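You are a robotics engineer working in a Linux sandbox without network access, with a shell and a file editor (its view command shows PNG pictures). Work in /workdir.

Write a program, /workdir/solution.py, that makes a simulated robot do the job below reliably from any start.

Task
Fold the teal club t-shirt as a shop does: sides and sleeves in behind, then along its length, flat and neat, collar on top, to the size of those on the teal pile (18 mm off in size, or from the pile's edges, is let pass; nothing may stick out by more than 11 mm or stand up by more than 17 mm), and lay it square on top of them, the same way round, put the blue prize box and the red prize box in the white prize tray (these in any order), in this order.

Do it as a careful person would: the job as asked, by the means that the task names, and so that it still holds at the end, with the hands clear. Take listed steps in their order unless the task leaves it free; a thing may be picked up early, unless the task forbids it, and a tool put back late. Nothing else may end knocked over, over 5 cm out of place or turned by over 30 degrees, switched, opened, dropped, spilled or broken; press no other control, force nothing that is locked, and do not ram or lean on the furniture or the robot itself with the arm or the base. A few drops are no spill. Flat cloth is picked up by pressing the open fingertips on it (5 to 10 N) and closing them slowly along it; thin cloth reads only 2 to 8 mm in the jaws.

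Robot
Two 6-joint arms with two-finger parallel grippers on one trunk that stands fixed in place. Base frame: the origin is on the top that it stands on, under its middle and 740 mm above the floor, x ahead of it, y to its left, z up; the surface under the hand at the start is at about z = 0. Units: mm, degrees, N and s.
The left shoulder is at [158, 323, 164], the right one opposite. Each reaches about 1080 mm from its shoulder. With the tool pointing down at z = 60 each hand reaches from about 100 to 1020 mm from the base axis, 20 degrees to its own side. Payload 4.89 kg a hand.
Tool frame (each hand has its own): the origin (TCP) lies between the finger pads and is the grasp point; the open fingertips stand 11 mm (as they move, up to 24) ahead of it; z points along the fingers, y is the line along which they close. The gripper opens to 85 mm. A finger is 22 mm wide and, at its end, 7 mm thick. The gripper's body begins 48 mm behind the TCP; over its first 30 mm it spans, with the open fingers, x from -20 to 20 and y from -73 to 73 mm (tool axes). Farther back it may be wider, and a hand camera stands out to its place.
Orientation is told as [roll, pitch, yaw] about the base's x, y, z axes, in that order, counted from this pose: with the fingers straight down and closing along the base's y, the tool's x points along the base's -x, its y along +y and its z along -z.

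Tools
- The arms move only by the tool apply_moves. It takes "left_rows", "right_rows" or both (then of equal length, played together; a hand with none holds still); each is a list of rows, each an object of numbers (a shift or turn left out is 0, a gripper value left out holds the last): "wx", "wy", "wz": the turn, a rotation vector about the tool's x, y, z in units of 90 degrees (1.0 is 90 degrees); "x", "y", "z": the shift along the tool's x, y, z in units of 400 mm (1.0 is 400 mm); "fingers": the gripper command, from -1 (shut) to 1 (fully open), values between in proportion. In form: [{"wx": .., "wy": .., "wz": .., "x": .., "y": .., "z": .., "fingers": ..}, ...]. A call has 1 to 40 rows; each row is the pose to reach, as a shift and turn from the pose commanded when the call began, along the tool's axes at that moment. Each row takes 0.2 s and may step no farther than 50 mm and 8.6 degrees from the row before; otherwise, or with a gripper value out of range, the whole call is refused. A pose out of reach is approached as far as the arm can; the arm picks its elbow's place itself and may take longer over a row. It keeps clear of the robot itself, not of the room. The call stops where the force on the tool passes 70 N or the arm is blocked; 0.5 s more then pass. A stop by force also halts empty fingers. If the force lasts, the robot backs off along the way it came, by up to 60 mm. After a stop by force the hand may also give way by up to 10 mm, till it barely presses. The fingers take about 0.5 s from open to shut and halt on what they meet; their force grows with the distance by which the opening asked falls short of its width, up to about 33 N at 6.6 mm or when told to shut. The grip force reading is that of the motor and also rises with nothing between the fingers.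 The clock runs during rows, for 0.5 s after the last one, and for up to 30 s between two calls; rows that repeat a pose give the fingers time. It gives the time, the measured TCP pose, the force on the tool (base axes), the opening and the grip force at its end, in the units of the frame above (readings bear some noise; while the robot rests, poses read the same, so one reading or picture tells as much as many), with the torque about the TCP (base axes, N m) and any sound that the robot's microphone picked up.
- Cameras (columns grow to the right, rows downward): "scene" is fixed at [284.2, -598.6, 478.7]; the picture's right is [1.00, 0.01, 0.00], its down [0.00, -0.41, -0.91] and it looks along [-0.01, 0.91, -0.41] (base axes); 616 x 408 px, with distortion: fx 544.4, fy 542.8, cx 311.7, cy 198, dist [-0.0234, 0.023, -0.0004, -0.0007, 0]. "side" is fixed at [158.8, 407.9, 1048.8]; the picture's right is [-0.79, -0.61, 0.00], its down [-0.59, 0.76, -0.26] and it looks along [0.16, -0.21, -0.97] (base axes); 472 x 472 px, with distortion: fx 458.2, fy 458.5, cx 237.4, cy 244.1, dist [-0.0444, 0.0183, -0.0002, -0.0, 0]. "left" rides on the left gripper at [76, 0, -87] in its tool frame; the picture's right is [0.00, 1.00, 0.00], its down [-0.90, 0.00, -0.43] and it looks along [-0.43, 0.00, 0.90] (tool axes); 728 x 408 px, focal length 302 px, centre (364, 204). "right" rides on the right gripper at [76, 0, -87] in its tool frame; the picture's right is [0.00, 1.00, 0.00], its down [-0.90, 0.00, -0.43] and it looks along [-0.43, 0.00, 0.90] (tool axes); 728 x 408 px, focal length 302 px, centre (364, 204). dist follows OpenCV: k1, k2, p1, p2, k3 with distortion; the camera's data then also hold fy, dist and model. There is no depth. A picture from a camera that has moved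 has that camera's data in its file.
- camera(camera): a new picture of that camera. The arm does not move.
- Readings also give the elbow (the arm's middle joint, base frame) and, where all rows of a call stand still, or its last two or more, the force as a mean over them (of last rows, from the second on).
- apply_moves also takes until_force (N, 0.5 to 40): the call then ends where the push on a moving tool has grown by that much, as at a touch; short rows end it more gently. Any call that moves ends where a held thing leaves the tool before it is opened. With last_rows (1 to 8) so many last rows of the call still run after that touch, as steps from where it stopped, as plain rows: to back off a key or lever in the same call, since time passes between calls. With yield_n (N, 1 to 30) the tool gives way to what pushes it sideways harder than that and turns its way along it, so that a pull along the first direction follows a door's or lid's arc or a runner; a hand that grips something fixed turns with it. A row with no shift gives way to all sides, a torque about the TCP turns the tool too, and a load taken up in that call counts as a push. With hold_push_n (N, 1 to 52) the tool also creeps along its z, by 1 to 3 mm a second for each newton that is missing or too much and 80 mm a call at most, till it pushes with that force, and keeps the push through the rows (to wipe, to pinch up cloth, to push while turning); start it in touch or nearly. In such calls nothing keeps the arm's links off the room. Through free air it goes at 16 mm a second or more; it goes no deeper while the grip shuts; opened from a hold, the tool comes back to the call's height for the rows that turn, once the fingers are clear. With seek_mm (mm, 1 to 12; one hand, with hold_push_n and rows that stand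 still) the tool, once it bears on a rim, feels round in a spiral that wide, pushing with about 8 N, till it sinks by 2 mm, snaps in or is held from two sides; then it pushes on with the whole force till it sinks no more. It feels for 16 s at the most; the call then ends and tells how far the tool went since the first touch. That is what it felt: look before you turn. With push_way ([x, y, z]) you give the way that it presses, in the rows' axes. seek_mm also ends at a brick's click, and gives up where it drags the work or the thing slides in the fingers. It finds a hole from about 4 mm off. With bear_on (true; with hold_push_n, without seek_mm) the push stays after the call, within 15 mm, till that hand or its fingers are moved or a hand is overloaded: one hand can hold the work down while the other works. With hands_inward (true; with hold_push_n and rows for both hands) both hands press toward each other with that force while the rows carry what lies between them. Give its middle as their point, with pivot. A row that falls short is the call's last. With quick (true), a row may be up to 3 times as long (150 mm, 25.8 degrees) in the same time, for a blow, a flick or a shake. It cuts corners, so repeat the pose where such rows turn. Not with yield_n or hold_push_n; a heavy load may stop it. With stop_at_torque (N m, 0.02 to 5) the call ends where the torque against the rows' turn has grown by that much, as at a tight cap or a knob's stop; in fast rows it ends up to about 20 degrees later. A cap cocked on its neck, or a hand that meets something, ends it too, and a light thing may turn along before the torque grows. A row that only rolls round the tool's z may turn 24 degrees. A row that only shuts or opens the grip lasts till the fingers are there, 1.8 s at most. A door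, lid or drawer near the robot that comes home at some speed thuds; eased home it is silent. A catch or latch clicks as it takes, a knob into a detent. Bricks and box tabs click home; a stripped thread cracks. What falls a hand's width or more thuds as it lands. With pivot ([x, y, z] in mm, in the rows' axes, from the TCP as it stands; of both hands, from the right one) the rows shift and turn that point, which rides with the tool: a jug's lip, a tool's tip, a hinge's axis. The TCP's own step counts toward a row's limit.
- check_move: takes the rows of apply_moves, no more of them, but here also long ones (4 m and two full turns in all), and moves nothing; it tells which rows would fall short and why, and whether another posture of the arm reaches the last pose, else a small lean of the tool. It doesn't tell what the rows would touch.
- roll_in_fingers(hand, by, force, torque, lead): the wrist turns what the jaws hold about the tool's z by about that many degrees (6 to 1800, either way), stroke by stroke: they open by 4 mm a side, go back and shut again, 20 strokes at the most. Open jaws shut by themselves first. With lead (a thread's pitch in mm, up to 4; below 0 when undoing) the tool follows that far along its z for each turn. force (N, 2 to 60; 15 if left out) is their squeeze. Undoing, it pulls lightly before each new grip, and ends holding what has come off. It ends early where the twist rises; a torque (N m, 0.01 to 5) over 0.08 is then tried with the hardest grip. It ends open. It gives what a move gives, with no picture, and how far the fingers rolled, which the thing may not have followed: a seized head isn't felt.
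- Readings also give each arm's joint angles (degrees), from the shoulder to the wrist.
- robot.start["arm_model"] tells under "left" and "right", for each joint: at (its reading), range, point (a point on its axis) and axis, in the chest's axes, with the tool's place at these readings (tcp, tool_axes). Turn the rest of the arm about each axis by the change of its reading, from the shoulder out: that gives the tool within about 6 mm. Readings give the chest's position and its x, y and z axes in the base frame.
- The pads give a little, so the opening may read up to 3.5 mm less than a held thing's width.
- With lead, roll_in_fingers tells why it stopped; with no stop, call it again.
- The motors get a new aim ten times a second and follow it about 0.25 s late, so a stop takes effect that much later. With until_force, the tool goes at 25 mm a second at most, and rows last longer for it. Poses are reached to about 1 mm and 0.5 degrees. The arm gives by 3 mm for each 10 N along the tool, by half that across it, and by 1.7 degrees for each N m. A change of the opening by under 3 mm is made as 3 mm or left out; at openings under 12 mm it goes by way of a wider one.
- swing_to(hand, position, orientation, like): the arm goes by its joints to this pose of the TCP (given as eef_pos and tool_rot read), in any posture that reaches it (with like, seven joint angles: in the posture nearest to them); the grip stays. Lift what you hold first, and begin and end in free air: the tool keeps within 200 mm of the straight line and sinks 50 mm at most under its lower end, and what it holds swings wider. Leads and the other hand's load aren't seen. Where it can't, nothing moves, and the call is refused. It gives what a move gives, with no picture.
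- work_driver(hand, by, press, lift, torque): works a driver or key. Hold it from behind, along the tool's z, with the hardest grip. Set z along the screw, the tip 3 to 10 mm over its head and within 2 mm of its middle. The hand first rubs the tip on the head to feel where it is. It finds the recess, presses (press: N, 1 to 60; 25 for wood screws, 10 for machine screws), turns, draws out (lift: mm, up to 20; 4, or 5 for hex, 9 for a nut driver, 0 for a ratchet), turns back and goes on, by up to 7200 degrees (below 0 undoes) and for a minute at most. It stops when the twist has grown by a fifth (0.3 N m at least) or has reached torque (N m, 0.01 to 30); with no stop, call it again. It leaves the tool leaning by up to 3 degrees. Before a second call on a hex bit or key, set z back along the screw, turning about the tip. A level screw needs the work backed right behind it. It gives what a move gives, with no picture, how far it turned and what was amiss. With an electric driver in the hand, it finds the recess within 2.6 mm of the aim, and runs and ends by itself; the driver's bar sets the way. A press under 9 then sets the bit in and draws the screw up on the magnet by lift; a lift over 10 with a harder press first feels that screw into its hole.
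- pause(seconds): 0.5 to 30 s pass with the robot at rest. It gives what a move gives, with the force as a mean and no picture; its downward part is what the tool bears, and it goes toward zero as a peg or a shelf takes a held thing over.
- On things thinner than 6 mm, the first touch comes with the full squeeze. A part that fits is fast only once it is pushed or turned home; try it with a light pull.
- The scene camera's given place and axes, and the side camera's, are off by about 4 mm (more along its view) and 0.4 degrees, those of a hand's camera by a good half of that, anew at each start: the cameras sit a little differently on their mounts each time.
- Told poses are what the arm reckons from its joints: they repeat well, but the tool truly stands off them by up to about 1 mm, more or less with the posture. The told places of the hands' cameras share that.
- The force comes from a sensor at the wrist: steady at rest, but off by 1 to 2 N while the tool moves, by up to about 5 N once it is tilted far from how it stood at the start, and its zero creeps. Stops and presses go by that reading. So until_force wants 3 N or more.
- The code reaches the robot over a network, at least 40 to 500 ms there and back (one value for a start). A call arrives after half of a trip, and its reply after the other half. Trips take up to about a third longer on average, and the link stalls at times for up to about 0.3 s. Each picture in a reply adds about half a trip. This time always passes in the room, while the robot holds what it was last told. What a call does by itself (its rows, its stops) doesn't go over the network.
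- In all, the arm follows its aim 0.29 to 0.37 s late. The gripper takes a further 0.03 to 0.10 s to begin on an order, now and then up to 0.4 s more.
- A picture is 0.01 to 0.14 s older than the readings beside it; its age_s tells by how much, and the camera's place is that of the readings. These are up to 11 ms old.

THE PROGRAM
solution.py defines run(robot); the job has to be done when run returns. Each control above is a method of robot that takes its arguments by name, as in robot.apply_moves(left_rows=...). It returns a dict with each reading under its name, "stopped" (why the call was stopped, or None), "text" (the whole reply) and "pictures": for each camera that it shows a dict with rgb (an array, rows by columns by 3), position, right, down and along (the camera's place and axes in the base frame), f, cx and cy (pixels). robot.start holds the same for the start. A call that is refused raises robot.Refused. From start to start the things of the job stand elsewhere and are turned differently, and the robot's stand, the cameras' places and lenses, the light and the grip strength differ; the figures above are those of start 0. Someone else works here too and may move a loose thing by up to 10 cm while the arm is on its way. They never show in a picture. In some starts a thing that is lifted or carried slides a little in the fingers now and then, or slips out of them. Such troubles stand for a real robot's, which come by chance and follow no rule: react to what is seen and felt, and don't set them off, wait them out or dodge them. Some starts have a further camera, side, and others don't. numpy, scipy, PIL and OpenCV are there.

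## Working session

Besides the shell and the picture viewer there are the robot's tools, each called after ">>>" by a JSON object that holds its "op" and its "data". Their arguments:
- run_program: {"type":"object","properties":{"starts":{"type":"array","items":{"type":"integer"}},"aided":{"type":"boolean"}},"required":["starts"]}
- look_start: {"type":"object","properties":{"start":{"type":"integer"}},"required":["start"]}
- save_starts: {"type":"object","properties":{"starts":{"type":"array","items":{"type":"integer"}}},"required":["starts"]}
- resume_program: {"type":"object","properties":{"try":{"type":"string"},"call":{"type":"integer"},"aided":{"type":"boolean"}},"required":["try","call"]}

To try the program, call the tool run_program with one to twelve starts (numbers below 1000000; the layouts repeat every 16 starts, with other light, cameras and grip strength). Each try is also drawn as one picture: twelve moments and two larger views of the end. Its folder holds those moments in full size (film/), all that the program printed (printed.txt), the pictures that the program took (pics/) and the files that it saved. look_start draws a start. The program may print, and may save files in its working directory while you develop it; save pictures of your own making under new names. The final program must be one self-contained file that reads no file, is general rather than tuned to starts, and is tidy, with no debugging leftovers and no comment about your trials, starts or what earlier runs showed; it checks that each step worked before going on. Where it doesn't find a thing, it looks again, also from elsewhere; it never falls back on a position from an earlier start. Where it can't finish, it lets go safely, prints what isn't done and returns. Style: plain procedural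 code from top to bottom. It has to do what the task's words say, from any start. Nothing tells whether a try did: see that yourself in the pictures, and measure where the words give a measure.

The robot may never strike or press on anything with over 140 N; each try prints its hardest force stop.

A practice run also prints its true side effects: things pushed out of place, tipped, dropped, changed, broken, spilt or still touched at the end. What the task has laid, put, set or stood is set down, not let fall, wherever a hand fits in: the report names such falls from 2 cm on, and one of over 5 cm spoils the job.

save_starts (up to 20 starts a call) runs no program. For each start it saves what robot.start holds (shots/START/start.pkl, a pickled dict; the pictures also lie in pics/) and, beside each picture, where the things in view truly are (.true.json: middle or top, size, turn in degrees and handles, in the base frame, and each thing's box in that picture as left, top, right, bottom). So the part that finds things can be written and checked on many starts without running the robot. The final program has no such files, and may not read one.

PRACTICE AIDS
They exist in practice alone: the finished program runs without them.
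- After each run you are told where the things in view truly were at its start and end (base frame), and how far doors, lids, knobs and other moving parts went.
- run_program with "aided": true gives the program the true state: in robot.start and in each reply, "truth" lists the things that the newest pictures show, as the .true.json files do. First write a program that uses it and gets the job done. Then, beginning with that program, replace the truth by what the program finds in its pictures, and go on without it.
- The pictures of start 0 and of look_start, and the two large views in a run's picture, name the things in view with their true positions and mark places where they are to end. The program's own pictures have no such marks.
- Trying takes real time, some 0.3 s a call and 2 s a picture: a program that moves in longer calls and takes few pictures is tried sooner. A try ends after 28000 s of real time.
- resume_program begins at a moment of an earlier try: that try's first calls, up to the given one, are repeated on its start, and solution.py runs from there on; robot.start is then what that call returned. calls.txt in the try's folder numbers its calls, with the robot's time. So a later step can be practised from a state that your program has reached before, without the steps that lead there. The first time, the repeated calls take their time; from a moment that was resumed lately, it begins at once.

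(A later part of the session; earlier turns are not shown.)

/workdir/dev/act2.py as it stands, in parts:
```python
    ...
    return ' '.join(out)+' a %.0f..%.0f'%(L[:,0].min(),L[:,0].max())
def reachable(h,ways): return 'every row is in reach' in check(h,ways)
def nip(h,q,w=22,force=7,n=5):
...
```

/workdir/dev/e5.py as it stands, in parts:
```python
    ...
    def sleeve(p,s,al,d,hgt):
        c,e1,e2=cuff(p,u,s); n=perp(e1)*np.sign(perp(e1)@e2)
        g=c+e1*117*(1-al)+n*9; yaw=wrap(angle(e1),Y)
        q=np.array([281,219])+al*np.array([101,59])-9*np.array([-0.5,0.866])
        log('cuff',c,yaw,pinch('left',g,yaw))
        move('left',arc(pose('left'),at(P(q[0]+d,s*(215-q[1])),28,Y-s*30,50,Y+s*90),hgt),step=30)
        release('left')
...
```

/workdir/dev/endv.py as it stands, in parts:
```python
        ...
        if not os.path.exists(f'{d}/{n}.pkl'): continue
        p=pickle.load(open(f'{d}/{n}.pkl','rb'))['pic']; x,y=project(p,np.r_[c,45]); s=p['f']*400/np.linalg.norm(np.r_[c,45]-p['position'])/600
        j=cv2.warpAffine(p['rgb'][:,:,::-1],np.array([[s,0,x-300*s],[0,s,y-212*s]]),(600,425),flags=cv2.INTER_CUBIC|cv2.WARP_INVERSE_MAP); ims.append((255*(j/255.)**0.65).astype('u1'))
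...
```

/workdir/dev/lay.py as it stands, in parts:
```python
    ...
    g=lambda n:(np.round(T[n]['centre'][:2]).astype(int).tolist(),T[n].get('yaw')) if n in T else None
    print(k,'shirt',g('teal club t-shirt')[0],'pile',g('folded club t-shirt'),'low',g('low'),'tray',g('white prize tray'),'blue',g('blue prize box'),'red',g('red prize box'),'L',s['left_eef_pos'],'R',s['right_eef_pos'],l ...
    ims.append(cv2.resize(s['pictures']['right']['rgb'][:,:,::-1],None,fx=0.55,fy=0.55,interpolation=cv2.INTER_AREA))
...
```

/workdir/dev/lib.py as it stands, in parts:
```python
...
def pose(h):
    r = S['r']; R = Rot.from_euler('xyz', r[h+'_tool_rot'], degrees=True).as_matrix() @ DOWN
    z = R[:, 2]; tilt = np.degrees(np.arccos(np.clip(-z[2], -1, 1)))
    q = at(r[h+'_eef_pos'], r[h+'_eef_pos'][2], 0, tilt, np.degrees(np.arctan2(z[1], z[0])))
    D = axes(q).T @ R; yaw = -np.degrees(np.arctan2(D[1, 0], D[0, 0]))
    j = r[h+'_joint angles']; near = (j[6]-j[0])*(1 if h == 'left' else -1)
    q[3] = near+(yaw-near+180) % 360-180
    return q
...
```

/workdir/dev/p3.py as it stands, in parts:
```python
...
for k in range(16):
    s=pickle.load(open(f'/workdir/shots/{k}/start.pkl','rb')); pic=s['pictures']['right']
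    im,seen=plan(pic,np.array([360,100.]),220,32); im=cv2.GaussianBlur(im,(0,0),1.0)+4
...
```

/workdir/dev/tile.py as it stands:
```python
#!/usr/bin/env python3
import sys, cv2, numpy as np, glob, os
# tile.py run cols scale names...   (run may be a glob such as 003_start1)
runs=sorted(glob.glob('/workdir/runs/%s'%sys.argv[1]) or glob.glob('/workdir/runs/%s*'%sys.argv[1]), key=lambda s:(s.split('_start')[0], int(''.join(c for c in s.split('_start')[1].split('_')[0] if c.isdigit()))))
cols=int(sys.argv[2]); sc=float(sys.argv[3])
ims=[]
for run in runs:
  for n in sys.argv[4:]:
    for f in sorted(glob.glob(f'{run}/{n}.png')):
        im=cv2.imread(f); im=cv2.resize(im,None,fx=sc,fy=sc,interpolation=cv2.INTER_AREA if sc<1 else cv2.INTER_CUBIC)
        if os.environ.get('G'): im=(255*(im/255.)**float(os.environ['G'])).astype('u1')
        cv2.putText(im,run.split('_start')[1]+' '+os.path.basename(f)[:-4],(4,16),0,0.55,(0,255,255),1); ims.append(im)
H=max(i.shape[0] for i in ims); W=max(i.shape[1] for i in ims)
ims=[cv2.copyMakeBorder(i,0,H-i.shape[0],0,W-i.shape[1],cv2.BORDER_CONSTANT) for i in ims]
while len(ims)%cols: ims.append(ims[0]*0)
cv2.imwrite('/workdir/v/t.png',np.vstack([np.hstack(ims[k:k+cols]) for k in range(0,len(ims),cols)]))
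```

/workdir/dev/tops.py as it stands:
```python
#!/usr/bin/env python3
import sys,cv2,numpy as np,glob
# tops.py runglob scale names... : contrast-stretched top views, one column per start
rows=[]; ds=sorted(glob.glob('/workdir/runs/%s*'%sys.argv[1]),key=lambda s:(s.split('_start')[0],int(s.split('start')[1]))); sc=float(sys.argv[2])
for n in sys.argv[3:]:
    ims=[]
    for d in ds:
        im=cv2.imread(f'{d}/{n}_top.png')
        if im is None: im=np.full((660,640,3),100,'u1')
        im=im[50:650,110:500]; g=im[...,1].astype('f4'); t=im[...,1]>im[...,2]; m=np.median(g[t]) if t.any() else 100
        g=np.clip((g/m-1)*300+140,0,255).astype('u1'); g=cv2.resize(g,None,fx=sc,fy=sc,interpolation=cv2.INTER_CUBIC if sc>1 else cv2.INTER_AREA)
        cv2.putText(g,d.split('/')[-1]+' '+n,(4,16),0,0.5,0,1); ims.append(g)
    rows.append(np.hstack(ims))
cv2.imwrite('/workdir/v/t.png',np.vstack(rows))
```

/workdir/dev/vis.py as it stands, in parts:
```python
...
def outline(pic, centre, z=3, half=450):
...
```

```bash
cd /workdir/dev; sed -n '/^def run/,$p' ../runs/015_start3/solution.py; cat e8.py | head -30; grep -h '^\[' ../runs/015_start83/log.txt | cut -c1-230 | head -20;  grep -h '^\[' ../runs/017_start0/log.txt | cut -c1-230 | sed -n 5,14p
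```

```text
def runno(): return int(re.search(r'(\d+)_start', os.getcwd()).group(1))
def watch(): move('right',[at((470,50),250,-90,30,90),at((450,300),170,-90,80,90)],85)
def filmed(ways,every,**kw):
    for i in range(0,len(ways),every):
        move('left',ways[i:i+every],**kw); snap('right','w%03d'%S['n'])
def run(robot):
    init(robot); k=startno()//16
    c=np.array(truth(r=robot.start)['centre'][:2])
    p=survey(c); o,u=frame(p); f=np.r_[o,angle(u)]; Y=f[2]
    w,ins,t,F,slow,side=[(22,9,0,7,1,0),(22,9,6,7,0,0),(22,9,12,7,0,0),(30,12,8,10,0,0),(30,13,0,14,0,0),(30,24,0,7,0,0),(30,10,25,7,0,0),(22,9,0,7,0,25)][k]
    def test(name,g,inward,yaw):
        n=unit(inward); tt=np.radians(t)
        q=at(g+n*(ins-24*np.sin(tt)),24*np.cos(tt)+(w/2+7)*np.sin(tt)+5,yaw,t,inward)
        if side: q=at(g+n*ins,32,yaw,side,yaw+180)
        a=q.copy(); a[2]+=50
        move('left',[a,q],w); q=pose('left'); down=axes(q).T@[0,0,-1.0]
        r=send('left',[(q,x) for x in [w]*5+([17,12] if slow else [])+[0]*2],hold_push_n=F,push_way=[float(x) for x in down])
        w0=r['left_width']; q=pose('left'); a=q.copy(); a[2]+=45; a[:2]+=n*15
        move('left',a); pic=snap('left','g_'+name); log('GRIP',name,w0,S['r']['left_width'],S['r']['left_gripper_force'])
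        q[2]+=4; q[:2]-=n*4; move('left',q); let_go('left',24,np.r_[-n*10,15])
    for i,b in enumerate((125,50,-25)): test('hem%d'%i,world(f,0,b),Y,Y+90)
    for s in (1,-1):
        c,e1,e2=cuff(p,u,s); n=perp(e1)*np.sign(perp(e1)@e2)
        test('cuff%d'%s,c+e1*58,angle(n),wrap(angle(e1),Y))
    test('seam',world(f,120,180),Y-90,Y)
def run(robot):
    init(robot)
    move('left', at((330,560),200,180), 22)
    for xy in ((153,492),(158,488),(181,471),(200,490),(153,610),(205,455)):
        for tow in (180,200):
            for t in (10,20,25,30,35,40,45):
                q=at(xy,26,180,t,tow); a=q.copy(); a[2]=90
                log(xy,tow,t,check('left',[at((330,560),150,180,t,tow),a,q])[:260].replace('\n',' '))
    move('left', at((330,620),200,90), 22)
    for xy in ((150,625),(150,665),(200,625)):
        for t,tow in ((0,0),(10,180),(20,180),(30,180),(10,-90),(20,-90)):
            log('hem',xy,t,tow,check('left',[at(xy,26,90,t,tow)])[:260].replace('\n',' '))
    move('right', at((450,-250),300,0))
    move('left', [at((430,600),340,90),at((430,400),340,0),at((330,200),340,-90)], 0)
    for side in (0,5,10,15,20):
        ways=[pitched(at((x,201),z,-90,side,90),p,0) for x,z,p in ((240,310,0),(200,290,0),(150,260,5),(100,215,15),(60,170,30),(20,120,45),(-38,62,60),(-38,62,70),(-70,70,70))]
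        log('lay',side,check('left',ways)[:700].replace('\n',' '))
        ways=[pitched(at((x,201),z,-90,side,90),p,0) for x,z,p in ((240,310,0),(200,290,0),(150,260,0),(100,215,0),(60,170,0),(20,120,0),(-38,70,0))]
        log('lay0',side,check('left',ways)[:700].replace('\n',' '))
[1] t=5.1 real=6 l q=[498.5, 647.2, 519.7, 160.0, 13.8, -4.9] F=[-0.1, -0.1, -2.0] w=85.2 g=0.1 
[3] t=10.3 real=13 l q=[458.2, 646.8, 520.1, 0.0, -14.8, -0.1] F=[-0.3, -0.3, 0.6] w=85.2 g=0.0 
[5] t=13.8 real=21 l q=[248.1, 775.7, 28.9, 88.8, 0.1, -0.1] F=[-0.2, 0.3, -0.4] w=30.0 g=0.1 
[6] t=16.9 real=59 l q=[248.2, 775.8, 26.3, 88.9, 0.0, 0.0] F=[-0.8, -1.2, 8.1] w=3.9 g=36.0 
[7] t=17.8 real=87 l q=[262.6, 774.7, 69.2, 88.9, -0.1, -0.1] F=[-1.2, 0.0, -0.1] w=3.6 g=35.5 
[9] t=18.9 real=127 l q=[244.7, 776.1, 30.0, 88.9, 0.1, -0.1] F=[0.3, -0.5, 1.2] w=3.6 g=35.9 
[10] t=20.2 real=144 l q=[244.6, 776.0, 29.9, 88.9, -0.0, -0.1] F=[0.4, 0.0, 0.4] w=23.7 g=0.1 
[11] t=21.6 real=152 l q=[234.3, 776.4, 105.4, 88.9, 0.0, 0.0] F=[0.1, -0.4, 0.0] w=23.7 g=0.0 
[12] t=23.1 real=157 l q=[246.4, 700.0, 28.2, 88.9, -0.0, -0.1] F=[0.0, 0.6, -0.2] w=29.7 g=0.2 
[13] t=30.0 real=274 l q=[246.5, 700.9, 26.6, 89.0, 0.1, -0.0] F=[-1.9, -0.1, 7.8] w=3.3 g=12.9 
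[14] t=30.9 real=289 l q=[261.6, 699.9, 69.6, 89.0, 0.1, -0.1] F=[-0.6, -0.2, -0.2] w=3.3 g=12.2 
[16] t=31.9 real=305 l q=[243.2, 700.9, 30.3, 88.9, 0.3, -0.3] F=[-0.1, -0.4, -0.5] w=3.3 g=12.5 
[17] t=33.1 real=319 l q=[242.4, 701.4, 30.5, 88.9, 0.2, -0.1] F=[-0.2, 0.1, 0.0] w=24.0 g=0.1 
[18] t=34.6 real=328 l q=[233.6, 700.5, 105.3, 88.9, 0.3, -0.0] F=[-0.5, -0.5, -0.1] w=24.0 g=0.0 
[19] t=36.1 real=336 l q=[244.2, 625.5, 28.4, 88.9, 0.2, -0.1] F=[-0.5, -0.2, -0.6] w=30.0 g=0.1 
[20] t=43.0 real=469 l q=[244.9, 626.0, 26.1, 88.6, 0.2, -0.1] F=[-0.9, 0.7, 4.6] w=4.5 g=11.2 
[21] t=43.9 real=497 l q=[259.4, 624.1, 68.1, 88.6, 0.2, -0.1] F=[-0.9, 0.2, -0.5] w=4.5 g=10.7 
[23] t=44.9 real=530 l q=[241.1, 627.3, 31.1, 88.6, 0.3, -0.3] F=[-0.5, 0.4, 0.5] w=4.5 g=10.7 
[24] t=46.1 real=548 l q=[241.1, 627.3, 31.0, 88.6, 0.3, -0.3] F=[-0.3, 0.4, -0.8] w=24.3 g=0.0 
[25] t=47.6 real=559 l q=[231.5, 626.6, 105.8, 88.6, -0.0, -0.1] F=[-0.4, -0.2, 0.0] w=24.3 g=0.0 
[7] t=19.0 real=27 l q=[410.0, 624.8, 490.1, 0.4, -11.8, 0.1] F=[0.9, -0.8, -0.5] w=85.2 g=0.2 
[10] t=22.8 real=48 l q=[205.5, 779.9, 31.6, 0.8, -0.3, -0.2] F=[0.6, 0.0, -0.1] w=28.8 g=0.1 
[11] t=29.7 real=244 l q=[205.7, 780.4, 26.3, 0.8, -0.3, 0.1] F=[0.5, 0.5, 8.3] w=2.8 g=7.4 
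[12] t=32.4 real=391 l q=[207.0, 703.7, 31.5, 0.3, 0.2, -0.4] F=[0.0, -0.5, 1.2] w=2.4 g=5.7 
[14] t=33.8 real=475 l q=[207.0, 703.6, 31.1, 0.3, 0.3, -0.3] F=[0.0, -0.8, 1.1] w=20.4 g=0.1 
[15] t=35.2 real=507 l q=[207.1, 688.1, 106.6, 0.3, 0.3, -0.3] F=[0.3, 0.3, 0.1] w=20.4 g=0.0 
[16] t=38.3 real=516 l q=[412.1, 624.8, 488.4, -0.0, -12.1, 0.2] F=[0.3, -0.8, -0.8] w=84.8 g=0.2 
[18] t=41.8 real=528 l q=[534.6, 863.3, 30.7, 37.9, -0.2, -0.0] F=[0.0, 0.0, 0.7] w=29.6 g=0.1 
[19] t=48.8 real=723 l q=[535.3, 863.6, 26.6, 37.9, -0.1, 0.2] F=[-0.6, 0.3, 8.3] w=4.4 g=10.7 
[20] t=52.6 real=910 l q=[551.8, 628.1, 34.3, -31.1, -0.1, -0.4] F=[0.3, 0.2, 2.5] w=3.6 g=8.6 
```

```bash
cd /workdir/dev; python3 tops.py 017 0.9 l1 l3; cp ../v/t.png ../v/a.png; python3 tops.py 016 0.9 l3 l4; cp ../v/t.png ../v/b.png;
```

```text
(no output)
```

View /workdir/v/a.png

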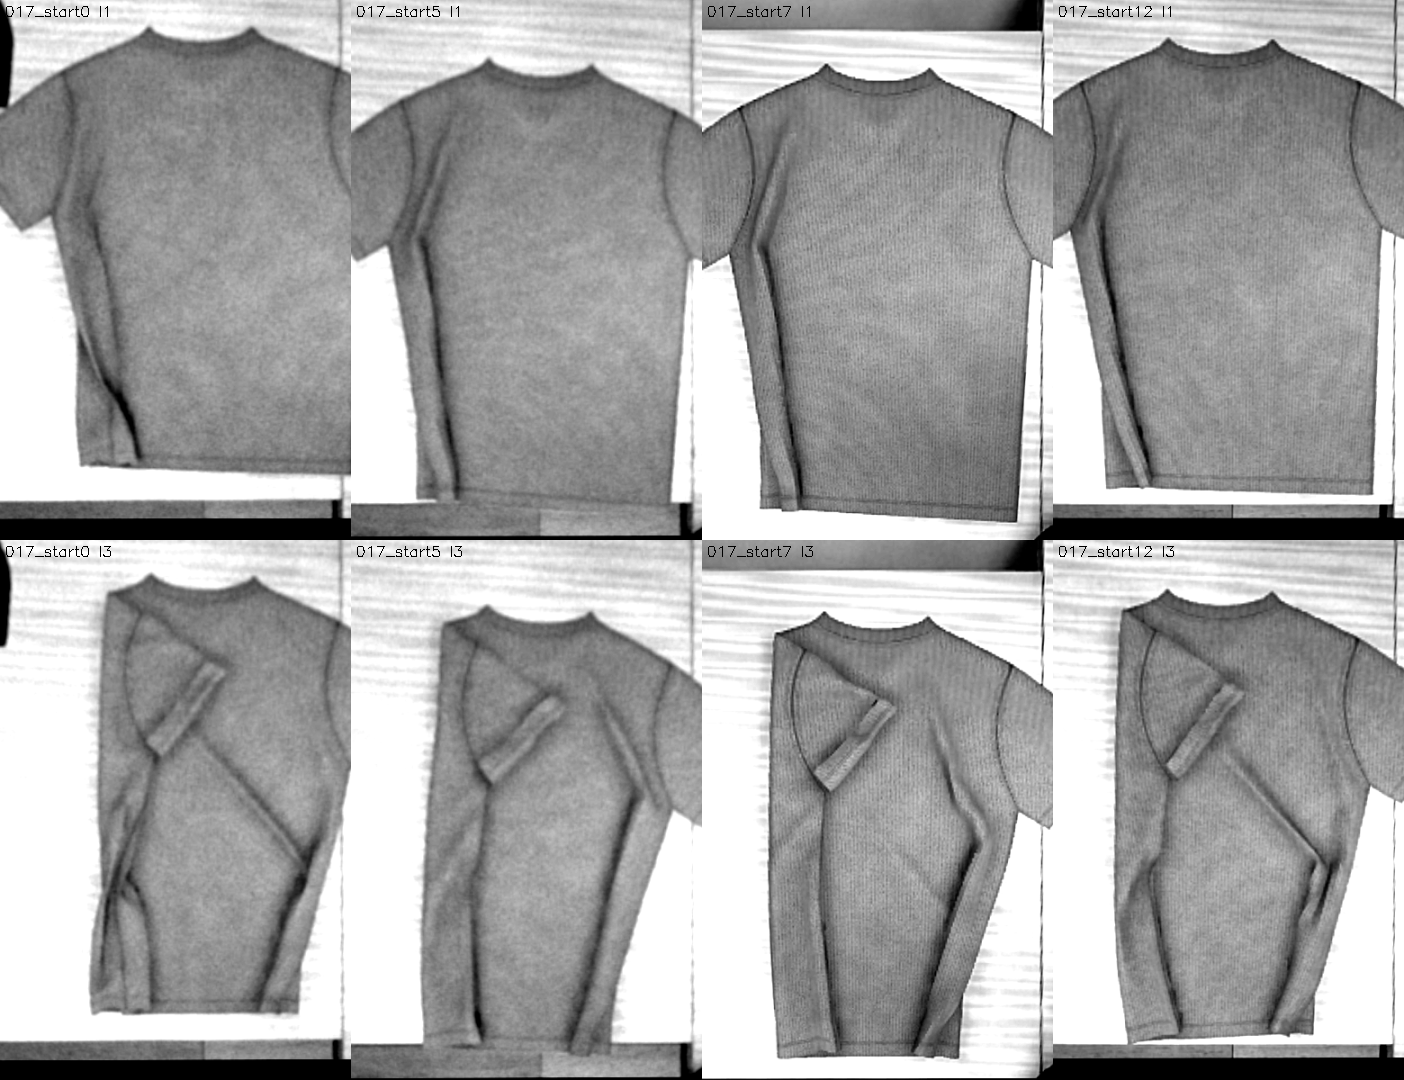

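```bash
cd /workdir/dev; for r in 005_start0 006_start0 007_start0; do echo == $r; sed -n '/^def run/,$p' ../runs/$r/solution.py | cut -c1-220; ls ../runs/$r | tr '\n' ' '; done
```

```text
== 005_start0
def run(robot):
    init(robot); t0=time.time()
    t=shirt_truth(robot.start); c=np.array(t['centre'])
    def v(h,name,p,R):
        go(h,p,R,85,step=48,turn=8.4); robot.pause(seconds=0.5); snap(h,name)
    v('left','A',[c[0]-20,c[1],560],ori(0,15,180))
    v('left','B',[c[0]+20,c[1],560],ori(180,15,0))
    v('left','C',[c[0]+60,c[1]+120,200],ori(90,0,0))
    go('left',[300,780,350],ori(30),85)
    v('right','P1',[150,190,330],ori(0,25,180))
    v('right','P2',[300,110,330],ori(0,15,180))
    v('right','P3',[380,110,330],ori(180,15,0))
    def chk(h,p,R,name):
        p0,Ra=pose(h); d=Ra.T@(np.array(p)-p0)/400; w=Rot.from_matrix(Ra.T@R).as_rotvec()/(np.pi/2)
        r=robot.check_move(**{h+'_rows':[dict(x=d[0],y=d[1],z=d[2],wx=w[0],wy=w[1],wz=w[2])]})
        log(name,p,r['text'])
    go('right',[500,-200,330],ori(0))
    for p,R,n in [([260,560,27],ori(0),'a'),([290,480,27],ori(0),'b'),([270,440,27],ori(0),'c'),([204,660,27],ori(0,50,90),'d'),([300,660,27],ori(0,50,90),'e'),([260,660,27],ori(0,50,90),'f'),([206,201,300],ori(-90),'g')
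        chk('left',p,R,n)
    print('real',time.time()-t0)
A.pkl A.png calls.txt film film.png log.txt pics printed.txt solution.py == 006_start0
def run(robot):
    init(robot); t0=time.time()
    t=truth(r=robot.start); c=np.array(t['centre'])[:2]
    def v(h,name,q):
        move(h,q,85,rest=2); snap(h,name)
    v('left','A',at(c+[-20,0],560,0,15,180))
    v('left','B',at(c+[20,0],560,180,15,0))
    v('left','C',at(c+[60,120],200,90))
    move('left',at([300,780],350,30))
    v('right','P1',at([150,190],330,0,25,180))
    v('right','P2',at([300,110],330,0,15,180))
    v('right','P3',at([380,110],330,180,15,0))
    move('right',at([500,-200],330,90))
    for q in [at([260,560],27),at([290,480],27),at([270,440],27),at([204,660],27,0,50,90),at([300,660],27,0,50,90),at([260,660],27,0,50,90),at([206,201],300,-90),at([206,201],70,-90)]:
        log(q,check('left',[q]))
    print('real',time.time()-t0)
A.pkl A.png B.pkl B.png C.pkl C.png P1.pkl P1.png P2.pkl P2.png P3.pkl P3.png calls.txt film film.png log.txt pics printed.txt solution.py == 007_start0
def run(robot):
    init(robot); k=startno()//16; t0=time.time()
    p=survey(np.array(truth(r=robot.start)['centre'][:2])); o,u=frame(p); v=perp(u); Y=angle(u); log('frame',o,Y)
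    P=lambda a,b:o+a*u+b*v
    def sleeve(p,s,al,d,hgt):
        c,e1,e2=cuff(p,u,s); n=perp(e1)*np.sign(perp(e1)@e2)
        g=c+e1*117*(1-al)+n*9; yaw=wrap(angle(e1),Y)
        q=np.array([281,219])+al*np.array([101,59])-9*np.array([-0.5,0.866])
        log('cuff',c,yaw,pinch('left',g,yaw))
        move('left',arc(pose('left'),at(P(q[0]+d,s*(215-q[1])),28,Y-s*30,50,Y+s*90),hgt),step=30)
        release('left')
    def hem(p,s,a,hgt,tilt=0,toward=0,d=0,ex=0):
        c,e1,e2=hem_corner(p,u,s); n=perp(e1)*np.sign(perp(e1)@e2)
        g=c+e1*a+n*9; yaw=wrap(angle(e1),Y)
        log('hem',c,yaw,pinch('left',g,yaw))
        move('left',arc(pose('left'),at(P(a+d,s*(215-170-ex)),32,Y,tilt,toward),hgt,10),step=30)
        snap('left','hold%d'%S['n'])
        release('left',wipe=np.r_[-s*v*35,0])
    if k==0: sleeve(p,1,0.5,25,95); p=overview('l1'); hem(p,1,14,45); overview('l2')
    if k==1: sleeve(p,1,0.65,25,100); p=overview('l1'); hem(p,1,60,45,15,90); overview('l2')
    if k==2: hem(p,1,14,50); p=overview('l1'); sleeve(p,1,0.5,0,95); overview('l2')
    if k==3: hem(p,1,90,50,20,90); p=overview('l1'); sleeve(p,1,0.6,0,95); overview('l2')
    print('real',time.time()-t0)
A.pkl A.png B.pkl B.png calls.txt film film.png hold14.pkl hold14.png l1.pkl l1.png l1_top.png l2.pkl l2.png l2_top.png log.txt pics printed.txt solution.py 
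```

```bash
cd /workdir/dev; python3 tops.py 007 0.9 l1 l2; grep -h -E "^(hem|cuff)" ../runs/007*/log.txt; python3 tile.py 006 4 0.55 P2 P3; cp ../v/t.png ../v/b.png;  python3 tops.py 007 0.9 l1 l2
```

```text
cuff [566.57951498 902.49291874] 32.398699769444676 3.2
hem [251.58042749 797.32631078] -19.097596620250144 2.4
cuff [571.         907.45463866] 32.264108397069876 4.3
hem [235.73461578 793.81035748] -31.683453065858956 4.3
hem [190.65096953 804.95870156] -0.40814055430034557 4.0
cuff [514.81590057 880.63396424] 46.615701334448005 4.0
hem [192. 802.] 0.0 2.0
cuff [539.34795378 892.79216854] 42.88520507042409 5.0
```

View /workdir/v/t.png

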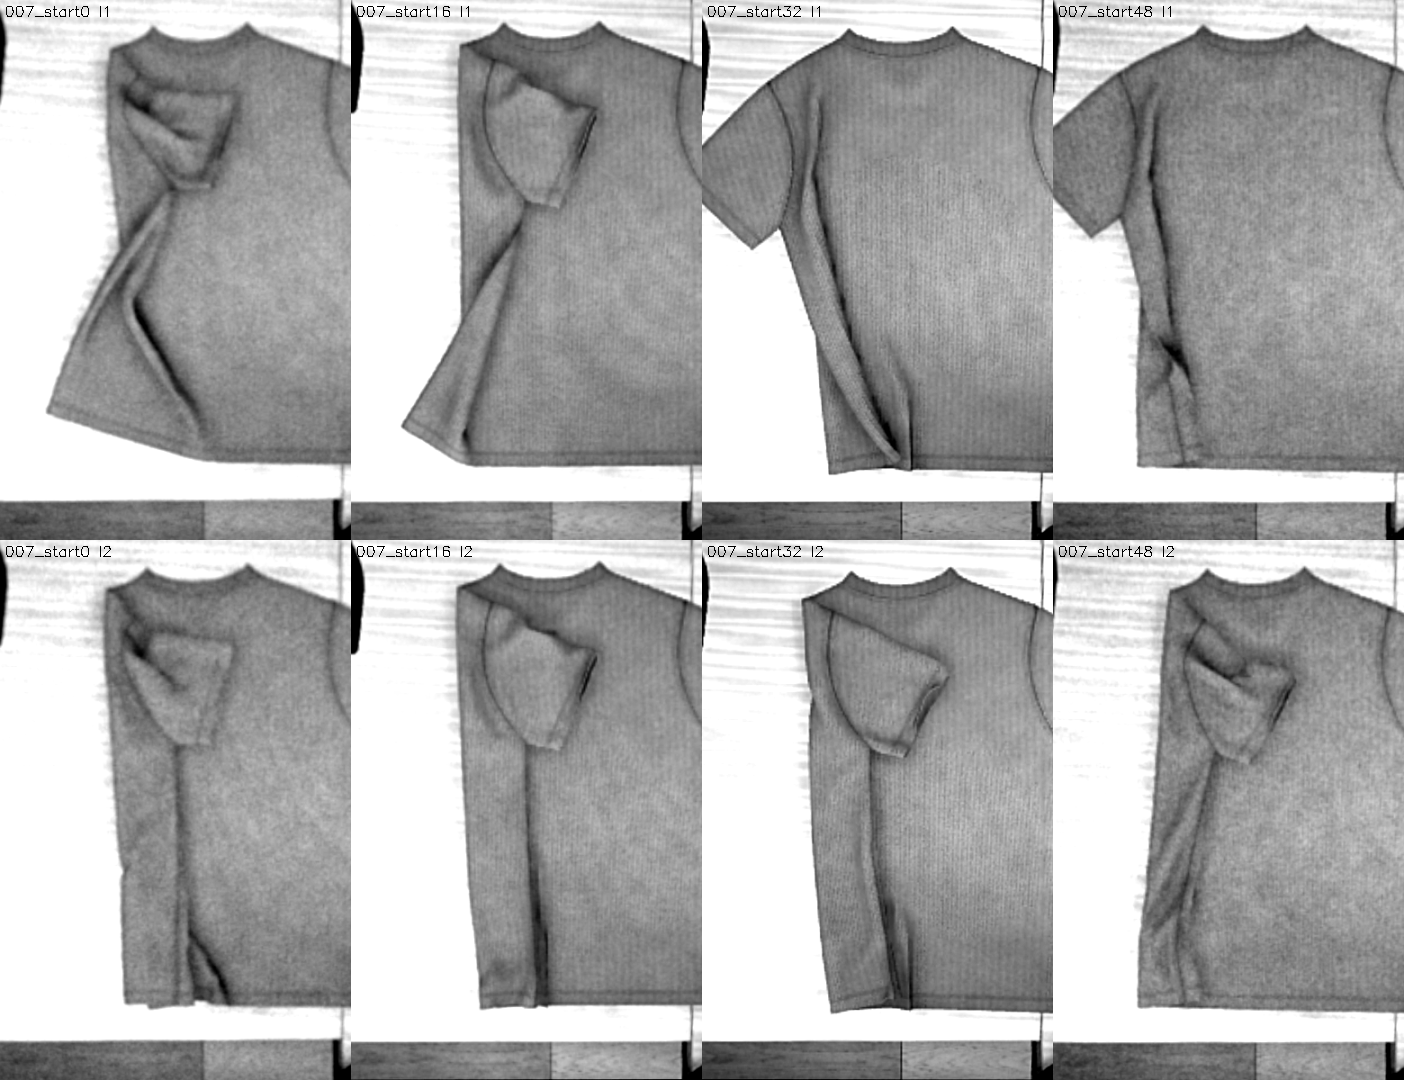

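```bash
mkdir -p /workdir/dev/m && cd /workdir/dev/m && cat > a_base.py <<'E'
"""Fold the teal T-shirt, lay it on the pile, then put both prize boxes in the tray.

A pose is [x, y, z, yaw, lean x, lean y]; the lean is the angle by which the fingers point
off the vertical, as a vector on the table. A frame is [x, y, angle]; in it, a runs ahead
(toward the collar) and b to the left. Units are mm, degrees and N.
"""
import cv2
import numpy as np
from scipy.optimize import least_squares
from scipy.spatial import cKDTree
from scipy.spatial.transform import Rotation

LEFT, RIGHT, BOTH = ('left',), ('right',), ('left', 'right')
DOWN = np.diag([-1.0, 1.0, -1.0])
OPEN = 85
TIP = 24                      # the nearly shut fingertips stand this far ahead of the TCP
LEFT_BASE = np.array([60.0, 420.0])
FINGER = np.array([[0, 408], [0, 400], [60, 325], [150, 305], [215, 255], [228, 241],
                   [258, 241], [265, 275], [238, 375], [275, 408]])
GRIPPER_IN_VIEW = [FINGER, FINGER * [-1, 1] + [720, 0],
                   np.array([[270, 408], [280, 376], [440, 376], [450, 408]])]

state = {}


# ---------------------------------------------------------------- geometry

def unit(degrees):
    return np.array([np.cos(np.radians(degrees)), np.sin(np.radians(degrees))])


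def perp(u):
    return np.array([-u[1], u[0]])


def angle(u):
    return np.degrees(np.arctan2(u[1], u[0]))


def wrap(degrees, near, period=180):
    return near + (degrees - near + period / 2) % period - period / 2


def local(points, frame):
    return (points - frame[:2]) @ np.array([unit(frame[2]), unit(frame[2] + 90)]).T


def world(frame, a, b):
    return frame[:2] + a * unit(frame[2]) + b * unit(frame[2] + 90)


def at(xy, z, yaw=0, lean=(0, 0)):
    return np.array([xy[0], xy[1], z, yaw, lean[0], lean[1]], float)


def axes(q):
    turn = Rotation.from_rotvec([q[5], -q[4], 0], degrees=True) * Rotation.from_euler('z', q[3], degrees=True)
    return turn.as_matrix() @ DOWN


def tip_at(xy, z, yaw=0, lean=(0, 0)):
    """The pose that puts the fingertips, not the TCP, at this place."""
    q = at(xy, z, yaw, lean)
    q[:3] -= TIP * axes(q)[:, 2]
    return q


def shifted(q, xy=(0, 0), z=0):
    return q + [xy[0], xy[1], z, 0, 0, 0]


def arc(start, end, height, count=12):
    return [shifted(start + (end - start) * (1 - np.cos(t)) / 2, z=height * np.sin(t))
            for t in np.linspace(0, np.pi, count + 1)[1:]]


# ---------------------------------------------------------------- moving

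def pose(hands):
    """The measured poses, one row a hand, with the yaw unwrapped by the joint angles."""
    poses = []
    for hand in hands:
        reading = state['reading']
        position, joints = reading[hand + '_eef_pos'], reading[hand + '_joint angles']
        tool = Rotation.from_euler('xyz', reading[hand + '_tool_rot'], degrees=True).as_matrix() @ DOWN
        tilt = np.degrees(np.arccos(np.clip(-tool[2, 2], -1, 1)))
        q = at(position, position[2], 0, tilt * unit(angle(tool[:, 2])))
        wrist = (joints[6] - joints[0]) * (1 if hand == 'left' else -1)
        q[3] = wrap(-angle((axes(q).T @ tool)[:, 0]), wrist, 360)
        poses.append(q)
    return np.array(poses)


def opening(hands):
    return np.array([state['reading'][hand + '_width'] for hand in hands])


def rows_for(hands, path):
    """Turns a list of (poses, opening) into the rows of one call."""
    rows = {}
    for i, (hand, start) in enumerate(zip(hands, pose(hands))):
        tool = axes(start)
        rows[hand + '_rows'] = []
        for poses, width in path:
            q = np.reshape(poses, (-1, 6))[i]
            shift = tool.T @ (q[:3] - start[:3]) / 400
            turn = Rotation.from_matrix(tool.T @ axes(q)).as_rotvec(degrees=True) / 90
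            row = dict(zip(('x', 'y', 'z', 'wx', 'wy', 'wz'), map(float, (*shift, *turn))))
            if width is not None:
                row['fingers'] = float(np.clip(2 * width / OPEN - 1, -1, 1))
            rows[hand + '_rows'].append(row)
    return rows


def send(hands, path, **options):
    state['reading'] = state['robot'].apply_moves(**rows_for(hands, path), **options)
    return state['reading']['stopped']


def try_move(hands, ways, width=None, step=48, turn=8.2, rest=0, **options):
    """Moves through the way poses; tells whether the hands arrived."""
    path, last = [], pose(hands)
    for way in ways:
        way = np.reshape(way, (-1, 6))
        count = int(np.ceil(max(np.linalg.norm((way - last)[:, :3], axis=1).max() / step,
                                np.linalg.norm((way - last)[:, 3:], axis=1).max() / turn, 1)))
        path += [last + (way - last) * i / count for i in range(1, count + 1)]
        last = way
    path += [last] * rest
    while path:
        start = pose(hands)
        count = next((i for i, q in enumerate(path[:40]) if np.abs(q - start)[:, 3].max() > 150), 40)
        part, path = path[:max(count, 1)], path[max(count, 1):]
        if send(hands, [(q, width) for q in part], **options):
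            return False
        if np.linalg.norm(pose(hands) - part[-1], axis=1).max() > 15:
            return False
    return True


def move(hands, ways, width=None, **options):
    if not try_move(hands, ways, width, **options):
        raise RuntimeError('a move ended early: %s' % (state['reading']['stopped'] or 'out of reach'))


def reachable(hands, ways):
    reply = state['robot'].check_move(**rows_for(hands, [(q, None) for q in ways]))
    return 'every row is in reach' in reply['text']


def clear_of_base(ways):
    """Whether the left hand reaches these poses with some room to spare near its own base."""
    return reachable(LEFT, [shifted(q, 6 * unit(angle(LEFT_BASE - q[:2]))) for q in ways])


def let_go(hands, width, wipe, rise):
    """Opens the jaws a little, wipes off what they held and rises."""
    here = pose(hands)
    send(hands, [(here, width)] * 3)
    move(hands, [shifted(here, wipe, rise), shifted(here, wipe, rise + 60)], width, step=25)


# ---------------------------------------------------------------- seeing

def remounted(picture, error):
    """The picture with its camera shifted and turned by the error of its mount."""
    told = np.array([picture['right'], picture['down'], picture['along']]).T
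    true = told @ Rotation.from_rotvec(error[3:6], degrees=True).as_matrix()
    return dict(picture, position=picture['position'] + told @ error[:3],
                right=true[:, 0], down=true[:, 1], along=true[:, 2])


def take_picture(hands):
    picture = state['robot'].camera(camera=hands[0])['pictures'][hands[0]]
    return remounted(picture, state['mount'][hands[0]])


def project(picture, xy, z):
    ray = np.concatenate([xy, np.full(xy.shape[:-1] + (1,), z)], axis=-1) - picture['position']
    depth = np.maximum(ray @ picture['along'], 1e-3)
    return np.stack([picture['f'] * (ray @ picture['right']) / depth + picture['cx'],
                     picture['f'] * (ray @ picture['down']) / depth + picture['cy']], axis=-1)


def on_plane(picture, pixels, z):
    ray = (np.outer(pixels[:, 0] - picture['cx'], picture['right'])
           + np.outer(pixels[:, 1] - picture['cy'], picture['down']) + picture['f'] * picture['along'])
    return (picture['position'] + ray * ((z - picture['position'][2]) / ray[:, 2:]))[:, :2]


def colour_mask(picture, colour, centre, z, half):
    """Where the colour is seen on the plane at height z, 1 mm a cell, and what is seen at all."""
    grid = np.dstack(np.meshgrid(*[np.arange(-half, half + 1.0)] * 2)) + centre
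    pixels = project(picture, grid, z).clip(-9, 9999).astype('f4')
    free = np.zeros(picture['rgb'].shape[:2], 'u1')
    free[2:-2, 2:-2] = 1
    for part in GRIPPER_IN_VIEW:
        cv2.fillPoly(free, [part], 0)
    seen = cv2.remap(cv2.erode(free, np.ones((7, 7), 'u1')), pixels, None, cv2.INTER_NEAREST)
    rgb = picture['rgb'].astype('f4') + 4
    r, g, b = rgb.reshape(-1, 3).T
    wood = (r > 1.1 * g) & (g > 1.25 * b) & (g > 40)
    wood = np.median(rgb.reshape(-1, 3)[wood if wood.any() else slice(None)], axis=0)
    plan = cv2.GaussianBlur(cv2.remap(rgb, pixels, None, cv2.INTER_LINEAR, borderValue=(1, 1, 1)), (0, 0), 1.2)
    r, g, b = np.log(plan / wood).transpose(2, 0, 1)
    if colour == 'teal':
        mask = plan[..., 1] > plan[..., 0] + 2
    elif colour == 'white':
        mask = (b - g > 0.19) & (np.abs(g - r - 0.17) < 0.15) & (g > -1.0)
    elif colour == 'red':
        mask = (r - g > 0.25) & (b - g > -0.05)
    else:
        mask = (b - g > 0.5) & (b - r > 0.78)
    return (mask & (seen > 0)).astype('u1'), seen


def outlines(picture, colour, centre, z, half=450, gaps=1):
    """The patches of a colour, each as its outline and whether each point is a true edge."""
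    mask, seen = colour_mask(picture, colour, centre, z, half)
    mask = cv2.morphologyEx(mask, cv2.MORPH_CLOSE, cv2.getStructuringElement(cv2.MORPH_ELLIPSE, (gaps, gaps)))
    mask = cv2.morphologyEx(mask, cv2.MORPH_OPEN, np.ones((3, 3), 'u1'))
    inside = cv2.erode(seen, np.ones((9, 9), 'u1'), borderValue=0) > 0
    found = cv2.findContours(mask, cv2.RETR_EXTERNAL, cv2.CHAIN_APPROX_NONE)[0]
    return [(c[:, 0] - half + np.asarray(centre, float), inside[c[:, 0, 1], c[:, 0, 0]])
            for c in found if cv2.contourArea(c) > 500]


def area(points):
    return cv2.contourArea(points.astype('f4'))


def middle(points):
    moments = cv2.moments(points.astype('f4'))
    return np.array([moments['m10'], moments['m01']]) / moments['m00']


def cloth_near(picture, centre, z, gaps=1):
    """The outline of the piece of teal cloth nearest to centre, or None."""
    pieces = [piece for piece in outlines(picture, 'teal', centre, z, gaps=gaps) if area(piece[0]) > 20000]
    return max(pieces, default=None,
               key=lambda piece: cv2.pointPolygonTest(piece[0].astype('f4'), tuple(map(float, centre)), True))


def block(picture, colour, centre, z, sizes, half=300):
    """The frame (a along the longer side) and size of a wholly seen patch of about one of the sizes."""
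    best, least = None, 0.3
    for points, edge in outlines(picture, colour, centre, z, half, gaps=13):
        xy, size, turn = cv2.minAreaRect(points.astype('f4'))
        frame, size = np.array([*xy, turn + 90 * (size[1] > size[0])]), np.sort(size)[::-1]
        miss = min(np.abs(np.log(size / known)).max() for known in sizes)
        if miss < least and edge.mean() > 0.95 and area(points) > 0.7 * size.prod():
            best, least = (frame, size, points), miss
    return best


def normals(points):
    along = np.roll(points, -5, 0) - np.roll(points, 5, 0)
    return along[:, ::-1] * [-1, 1] / (np.linalg.norm(along, axis=1, keepdims=True) + 1e-9)


def calibrate(hands, views, z):
    """Finds the error of a camera's mount from two (picture, outline, edge) views of one flat thing."""
    pixels = [project(picture, points, z)[edge] for picture, points, edge in views]
    normal = [normals(points)[edge] for picture, points, edge in views]
    error, spread = np.zeros(6), np.array([2.5] * 3 + [0.25] * 3)

    def seen(error):
        return [on_plane(remounted(view[0], error), p, z) for view, p in zip(views, pixels)]

    def misfit(error, i, j):
        first, second = seen(error)
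        return np.r_[((first[i] - second[j]) * normal[0][i]).sum(1) / 4, error / spread]

    for reach in (20, 8, 4, 3):
        first, second = seen(error)
        j = np.arange(0, len(second), 4)
        distance, i = cKDTree(first).query(second[j])
        paired = (distance < reach) & ((normal[0][i] * normal[1][j]).sum(1) > 0.9)
        error = least_squares(misfit, error, args=(i[paired], j[paired])).x
    if paired.mean() > 0.5:
        state['mount'][hands[0]] = state['mount'][hands[0]] + error


def fit_line(points):
    centre = points.mean(0)
    way = np.linalg.svd(points - centre, full_matrices=False)[2][0]
    return centre, way * np.sign(way @ (points[-1] - points[0]))


def corner(points, index, far):
    """The corner of an outline near this index, and the directions of the two edges leaving it."""
    (p, u), (q, v) = [fit_line(points[(index + way * np.arange(8, far)) % len(points)]) for way in (1, -1)]
    if abs(perp(u) @ v) < 0.3:
        return points[index], u, v
    return p + u * (perp(q - p) @ v) / (perp(u) @ v), u, v


def hem_corner(points, heading, side):
    """The shirt's lower corner on one side, the way up its seam and the way along its hem."""
    a, b = local(points, np.array([0, 0, heading])).T
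    point, u, v = corner(points, np.argmax(side * b - 0.6 * a - 1e3 * (a > a.min() + 150)), 45)
    return (point, u, v) if (u - v) @ unit(heading) > 0 else (point, v, u)


def cuff_corner(points, heading, side):
    """The upper corner of a cuff, the way down the cuff and the way up the sleeve."""
    a, b = local(points, np.array([0, 0, heading])).T
    point, u, v = corner(points, np.argmax(side * b + 0.15 * a - 1e3 * (a < a.min() + 230)), 70)
    return (point, u, v) if (u - v) @ unit(heading) < 0 else (point, v, u)


def edge_at(shape, a, side):
    """How far to the left (side 1) or right (side -1) an outline in its frame reaches at a."""
    return side * (side * shape[np.abs(shape[:, 0] - a) < 4, 1]).max()


def track(points, frame, shape, kept):
    """Moves the frame so that the kept part of its former shape lies on the new outline."""
    normal, shape, tree = normals(shape)[kept][::3], shape[kept][::3], cKDTree(points)
    for reach in (40, 20, 10, 6, 4):
        distance, i = tree.query([world(frame, a, b) for a, b in shape])
        near = distance < reach
        frame = least_squares(lambda f: ((local(points[i[near]], f) - shape[near]) * normal[near]).sum(1),
                              frame, loss='soft_l1').x
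    return frame


def packet_frame(points, heading):
    """Of a folded shirt: the frame at the middle of its fold, its length and its width."""
    frame = np.r_[middle(points), heading]
    for _ in range(3):
        a, b = local(points, frame).T
        start = np.percentile(a, 5)
        flank = (a > start + 25) & (a < start + 185)
        left, right = [np.polyfit(a[flank & (s * b > 60)], b[flank & (s * b > 60)], 1) for s in (1, -1)]
        fold = np.median(a[(a < start + 25) & (np.abs(b) < 85)])
        slope, offset = (left + right) / 2
        frame = np.r_[world(frame, fold, offset + slope * fold), frame[2] + np.degrees(np.arctan(slope))]
    return frame, a.max() - fold, np.polyval(left - right, fold + 110)
E
cat > z_dev.py <<'E'


# ======================= dev hooks
import pickle, time, os, re
D = dict(n=0, t0=time.time(), pics=0)
def log(*a):
    with open('log.txt', 'a') as f: print(*a, file=f)
def startno(): return int(re.search(r'start(\d+)', os.getcwd()).group(1))
_send = send
def send(hands, path, **options):
    out = _send(hands, path, **options); r = state['reading']; D['n'] += 1
    s = '[%d] t=%.1f real=%.0f' % (D['n'], r['clock'], time.time()-D['t0'])
    for h, q in zip(hands, pose(hands)):
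        s += ' %s q=%s F=%s w=%s g=%s' % (h[0], np.round(q, 1).tolist(), r[h+'_ft_force'], r[h+'_width'], r[h+'_gripper_force'])
    if out: s += ' STOP '+str(out)[:120]
    log(s, ' | '.join(l for l in r['text'].split('\n') if not l.startswith(('clock','left_','right_','chest','left joints','right joints','stopped')))[:400])
    return out
_reachable = reachable
def reachable(hands, ways):
    D['n'] += 1; return _reachable(hands, ways)
def topview(pic, x0, x1, y0, y1, z=0):
    X, Y = np.meshgrid(np.arange(x1, x0, -1.0), np.arange(y1, y0, -1.0), indexing='ij')
    return cv2.remap(pic['rgb'], project(pic, np.dstack([X, Y]), z).clip(-9, 9999).astype('f4'), None, cv2.INTER_LINEAR)
def snap(cam, name):
    r = state['robot'].camera(camera=cam); D['n'] += 1; pic = r['pictures'][cam]
    if cam in state['mount']: pic = remounted(pic, state['mount'][cam])
    pickle.dump(dict(pic=pic, truth=r.get('truth')), open(name+'.pkl', 'wb')); cv2.imwrite(name+'.png', pic['rgb'][:, :, ::-1]); D['truth'] = r.get('truth')
    return pic
def truth(name='teal club t-shirt'):
    for o in D.get('truth') or []:
        if o['name'] == name: return o
def take_picture(hands):
    import inspect
    D['pics'] += 1; who = inspect.stack()[1].function; name = 'p%02d_%s' % (D['pics'], who); pic = snap(hands[0], name)
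    if who == 'overview':
        c = pic['position'][1]; cv2.imwrite('p%02d_top.png' % D['pics'], topview(pic, 100, 760, c-345, c+295, z=3)[:, :, ::-1])
    t = truth(); log('PIC', name, '[%d]' % D['n'], {k: t[k] for k in ('centre', 'top_z', 'own_corners')} if t else '')
    return pic
def profile(p, f):
    L = local(p, f); out = []
    for a in (15, 60, 120, 180, 240, 300, 360, 420, 450):
        k = abs(L[:, 0]-a) < 3
        if k.any(): out.append('%d:%.0f/%.0f' % (a, L[k, 1].max(), L[k, 1].min()))
    return ' '.join(out)+' a %.0f..%.0f' % (L[:, 0].min(), L[:, 0].max())
E
cat > ../t1.py <<'E'
exec(open('/workdir/dev/m/a_base.py').read())
import pickle,glob,json
TRAY=[(170,110)]; BOX=[(54,52),(62,52),(56,30)]
for f in sorted(glob.glob('/workdir/runs/006*/P[123].pkl'))+sorted(glob.glob('/workdir/runs/017*/pile.pkl')):
    d=pickle.load(open(f,'rb')); pic=d['pic']; T={o['name']:o for o in d['truth']}; out=f[14:]
    for n,c,z,s in (('white prize tray','white',35,TRAY),('red prize box','red',20,BOX),('blue prize box','blue',20,BOX)):
        b=block(pic,c,np.array([330,120.]),z,s)
        out+=' | %s %s'%(c,'-' if b is None else (np.round(b[0][:2]-T[n]['centre'][:2]).tolist(),round(wrap(b[0][2]-T[n]['yaw'],0,90)),b[1].round().tolist()) if n in T else '?')
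    if 'P1' in f or 'pile' in f:
        P=max((o for o in d['truth'] if o['name'].startswith('folded')),key=lambda o:o['centre'][2])
        p,e=cloth_near(pic,np.array([80,190.]),28,15); fr,l,w=packet_frame(p,0); out+=' pile %s %.1f %.0f %.0f'%(local(fr[:2],np.r_[P['centre'][:2],P['yaw']+90]).round(),fr[2]-P['yaw']-90,l,w)
    print(out)
E
python3 ../t1.py
```

```text
006_start0/P1.pkl | white - | red - | blue - pile [-109.   -6.] -0.8 224 200
006_start0/P2.pkl | white - | red ([-2.0, -6.0], 0, [57.0, 53.0]) | blue -
006_start0/P3.pkl | white - | red - | blue ([0.0, 7.0], 0, [54.0, 54.0])
006_start12/P1.pkl | white - | red - | blue - pile [-107.    1.] 0.3 225 203
006_start12/P2.pkl | white ([-1.0, -11.0], 0, [200.0, 114.0]) | red ([2.0, 2.0], -1, [56.0, 54.0]) | blue ([1.0, 3.0], 0, [55.0, 55.0])
006_start12/P3.pkl | white - | red - | blue -
006_start5/P1.pkl | white - | red - | blue - pile [-116.   -2.] -0.1 232 203
006_start5/P2.pkl | white - | red - | blue ([-0.0, -1.0], 0, [56.0, 55.0])
006_start5/P3.pkl | white - | red ([-1.0, -1.0], -1, [56.0, 55.0]) | blue ([-1.0, -0.0], 0, [53.0, 53.0])
006_start7/P1.pkl | white ([-4.0, -2.0], 0, [171.0, 113.0]) | red - | blue - pile [-112.    1.] -0.9 232 205
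006_start7/P2.pkl | white - | red ([-1.0, -2.0], -1, [55.0, 53.0]) | blue ([-0.0, -2.0], 0, [56.0, 55.0])
006_start7/P3.pkl | white - | red - | blue -
017_start0/pile.pkl | white ([-8.0, -8.0], 0, [167.0, 112.0]) | red - | blue - pile [-109.   -6.] -0.7 226 200
017_start12/pile.pkl | white ([-3.0, 2.0], 0, [170.0, 114.0]) | red - | blue - pile [-107.    1.] 0.5 226 203
017_start5/pile.pkl | white ([-6.0, -1.0], 0, [169.0, 112.0]) | red - | blue - pile [-115.   -2.] 0.1 232 203
017_start7/pile.pkl | white - | red - | blue - pile [-112.    1.] -0.8 233 205
```

```bash
cd /workdir/dev; cat > t2.py <<'E'
exec(open('/workdir/dev/m/a_base.py').read())
import pickle,glob,sys
ims=[]
for f in sys.argv[1:]:
    d=pickle.load(open(f,'rb')); pic=d['pic']; c=np.array([330,120.]); h=200
    grid=np.dstack(np.meshgrid(*[np.arange(-h,h+1.0)]*2))+c; im=cv2.remap(pic['rgb'][:,:,::-1],project(pic,grid,28).astype('f4'),None,1)
    for col,v in (('white',(0,255,0)),('red',(0,255,255)),('blue',(255,255,0))):
        m,seen=colour_mask(pic,col,c,28,h); im[m>0]=im[m>0]//2+np.array(v,'u1')//2
    im[seen==0]//=3; cv2.putText(im,f[-22:],(3,14),0,0.5,(255,255,255),1); ims.append(im)
while len(ims)%4: ims.append(ims[0]*0)
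cv2.imwrite('/workdir/v/t.png',np.vstack([np.hstack(ims[i:i+4]) for i in range(0,len(ims),4)]))
E
python3 t2.py ../runs/006*/P[23].pkl ../runs/017*/pile.pkl
```

```text
(no output)
```

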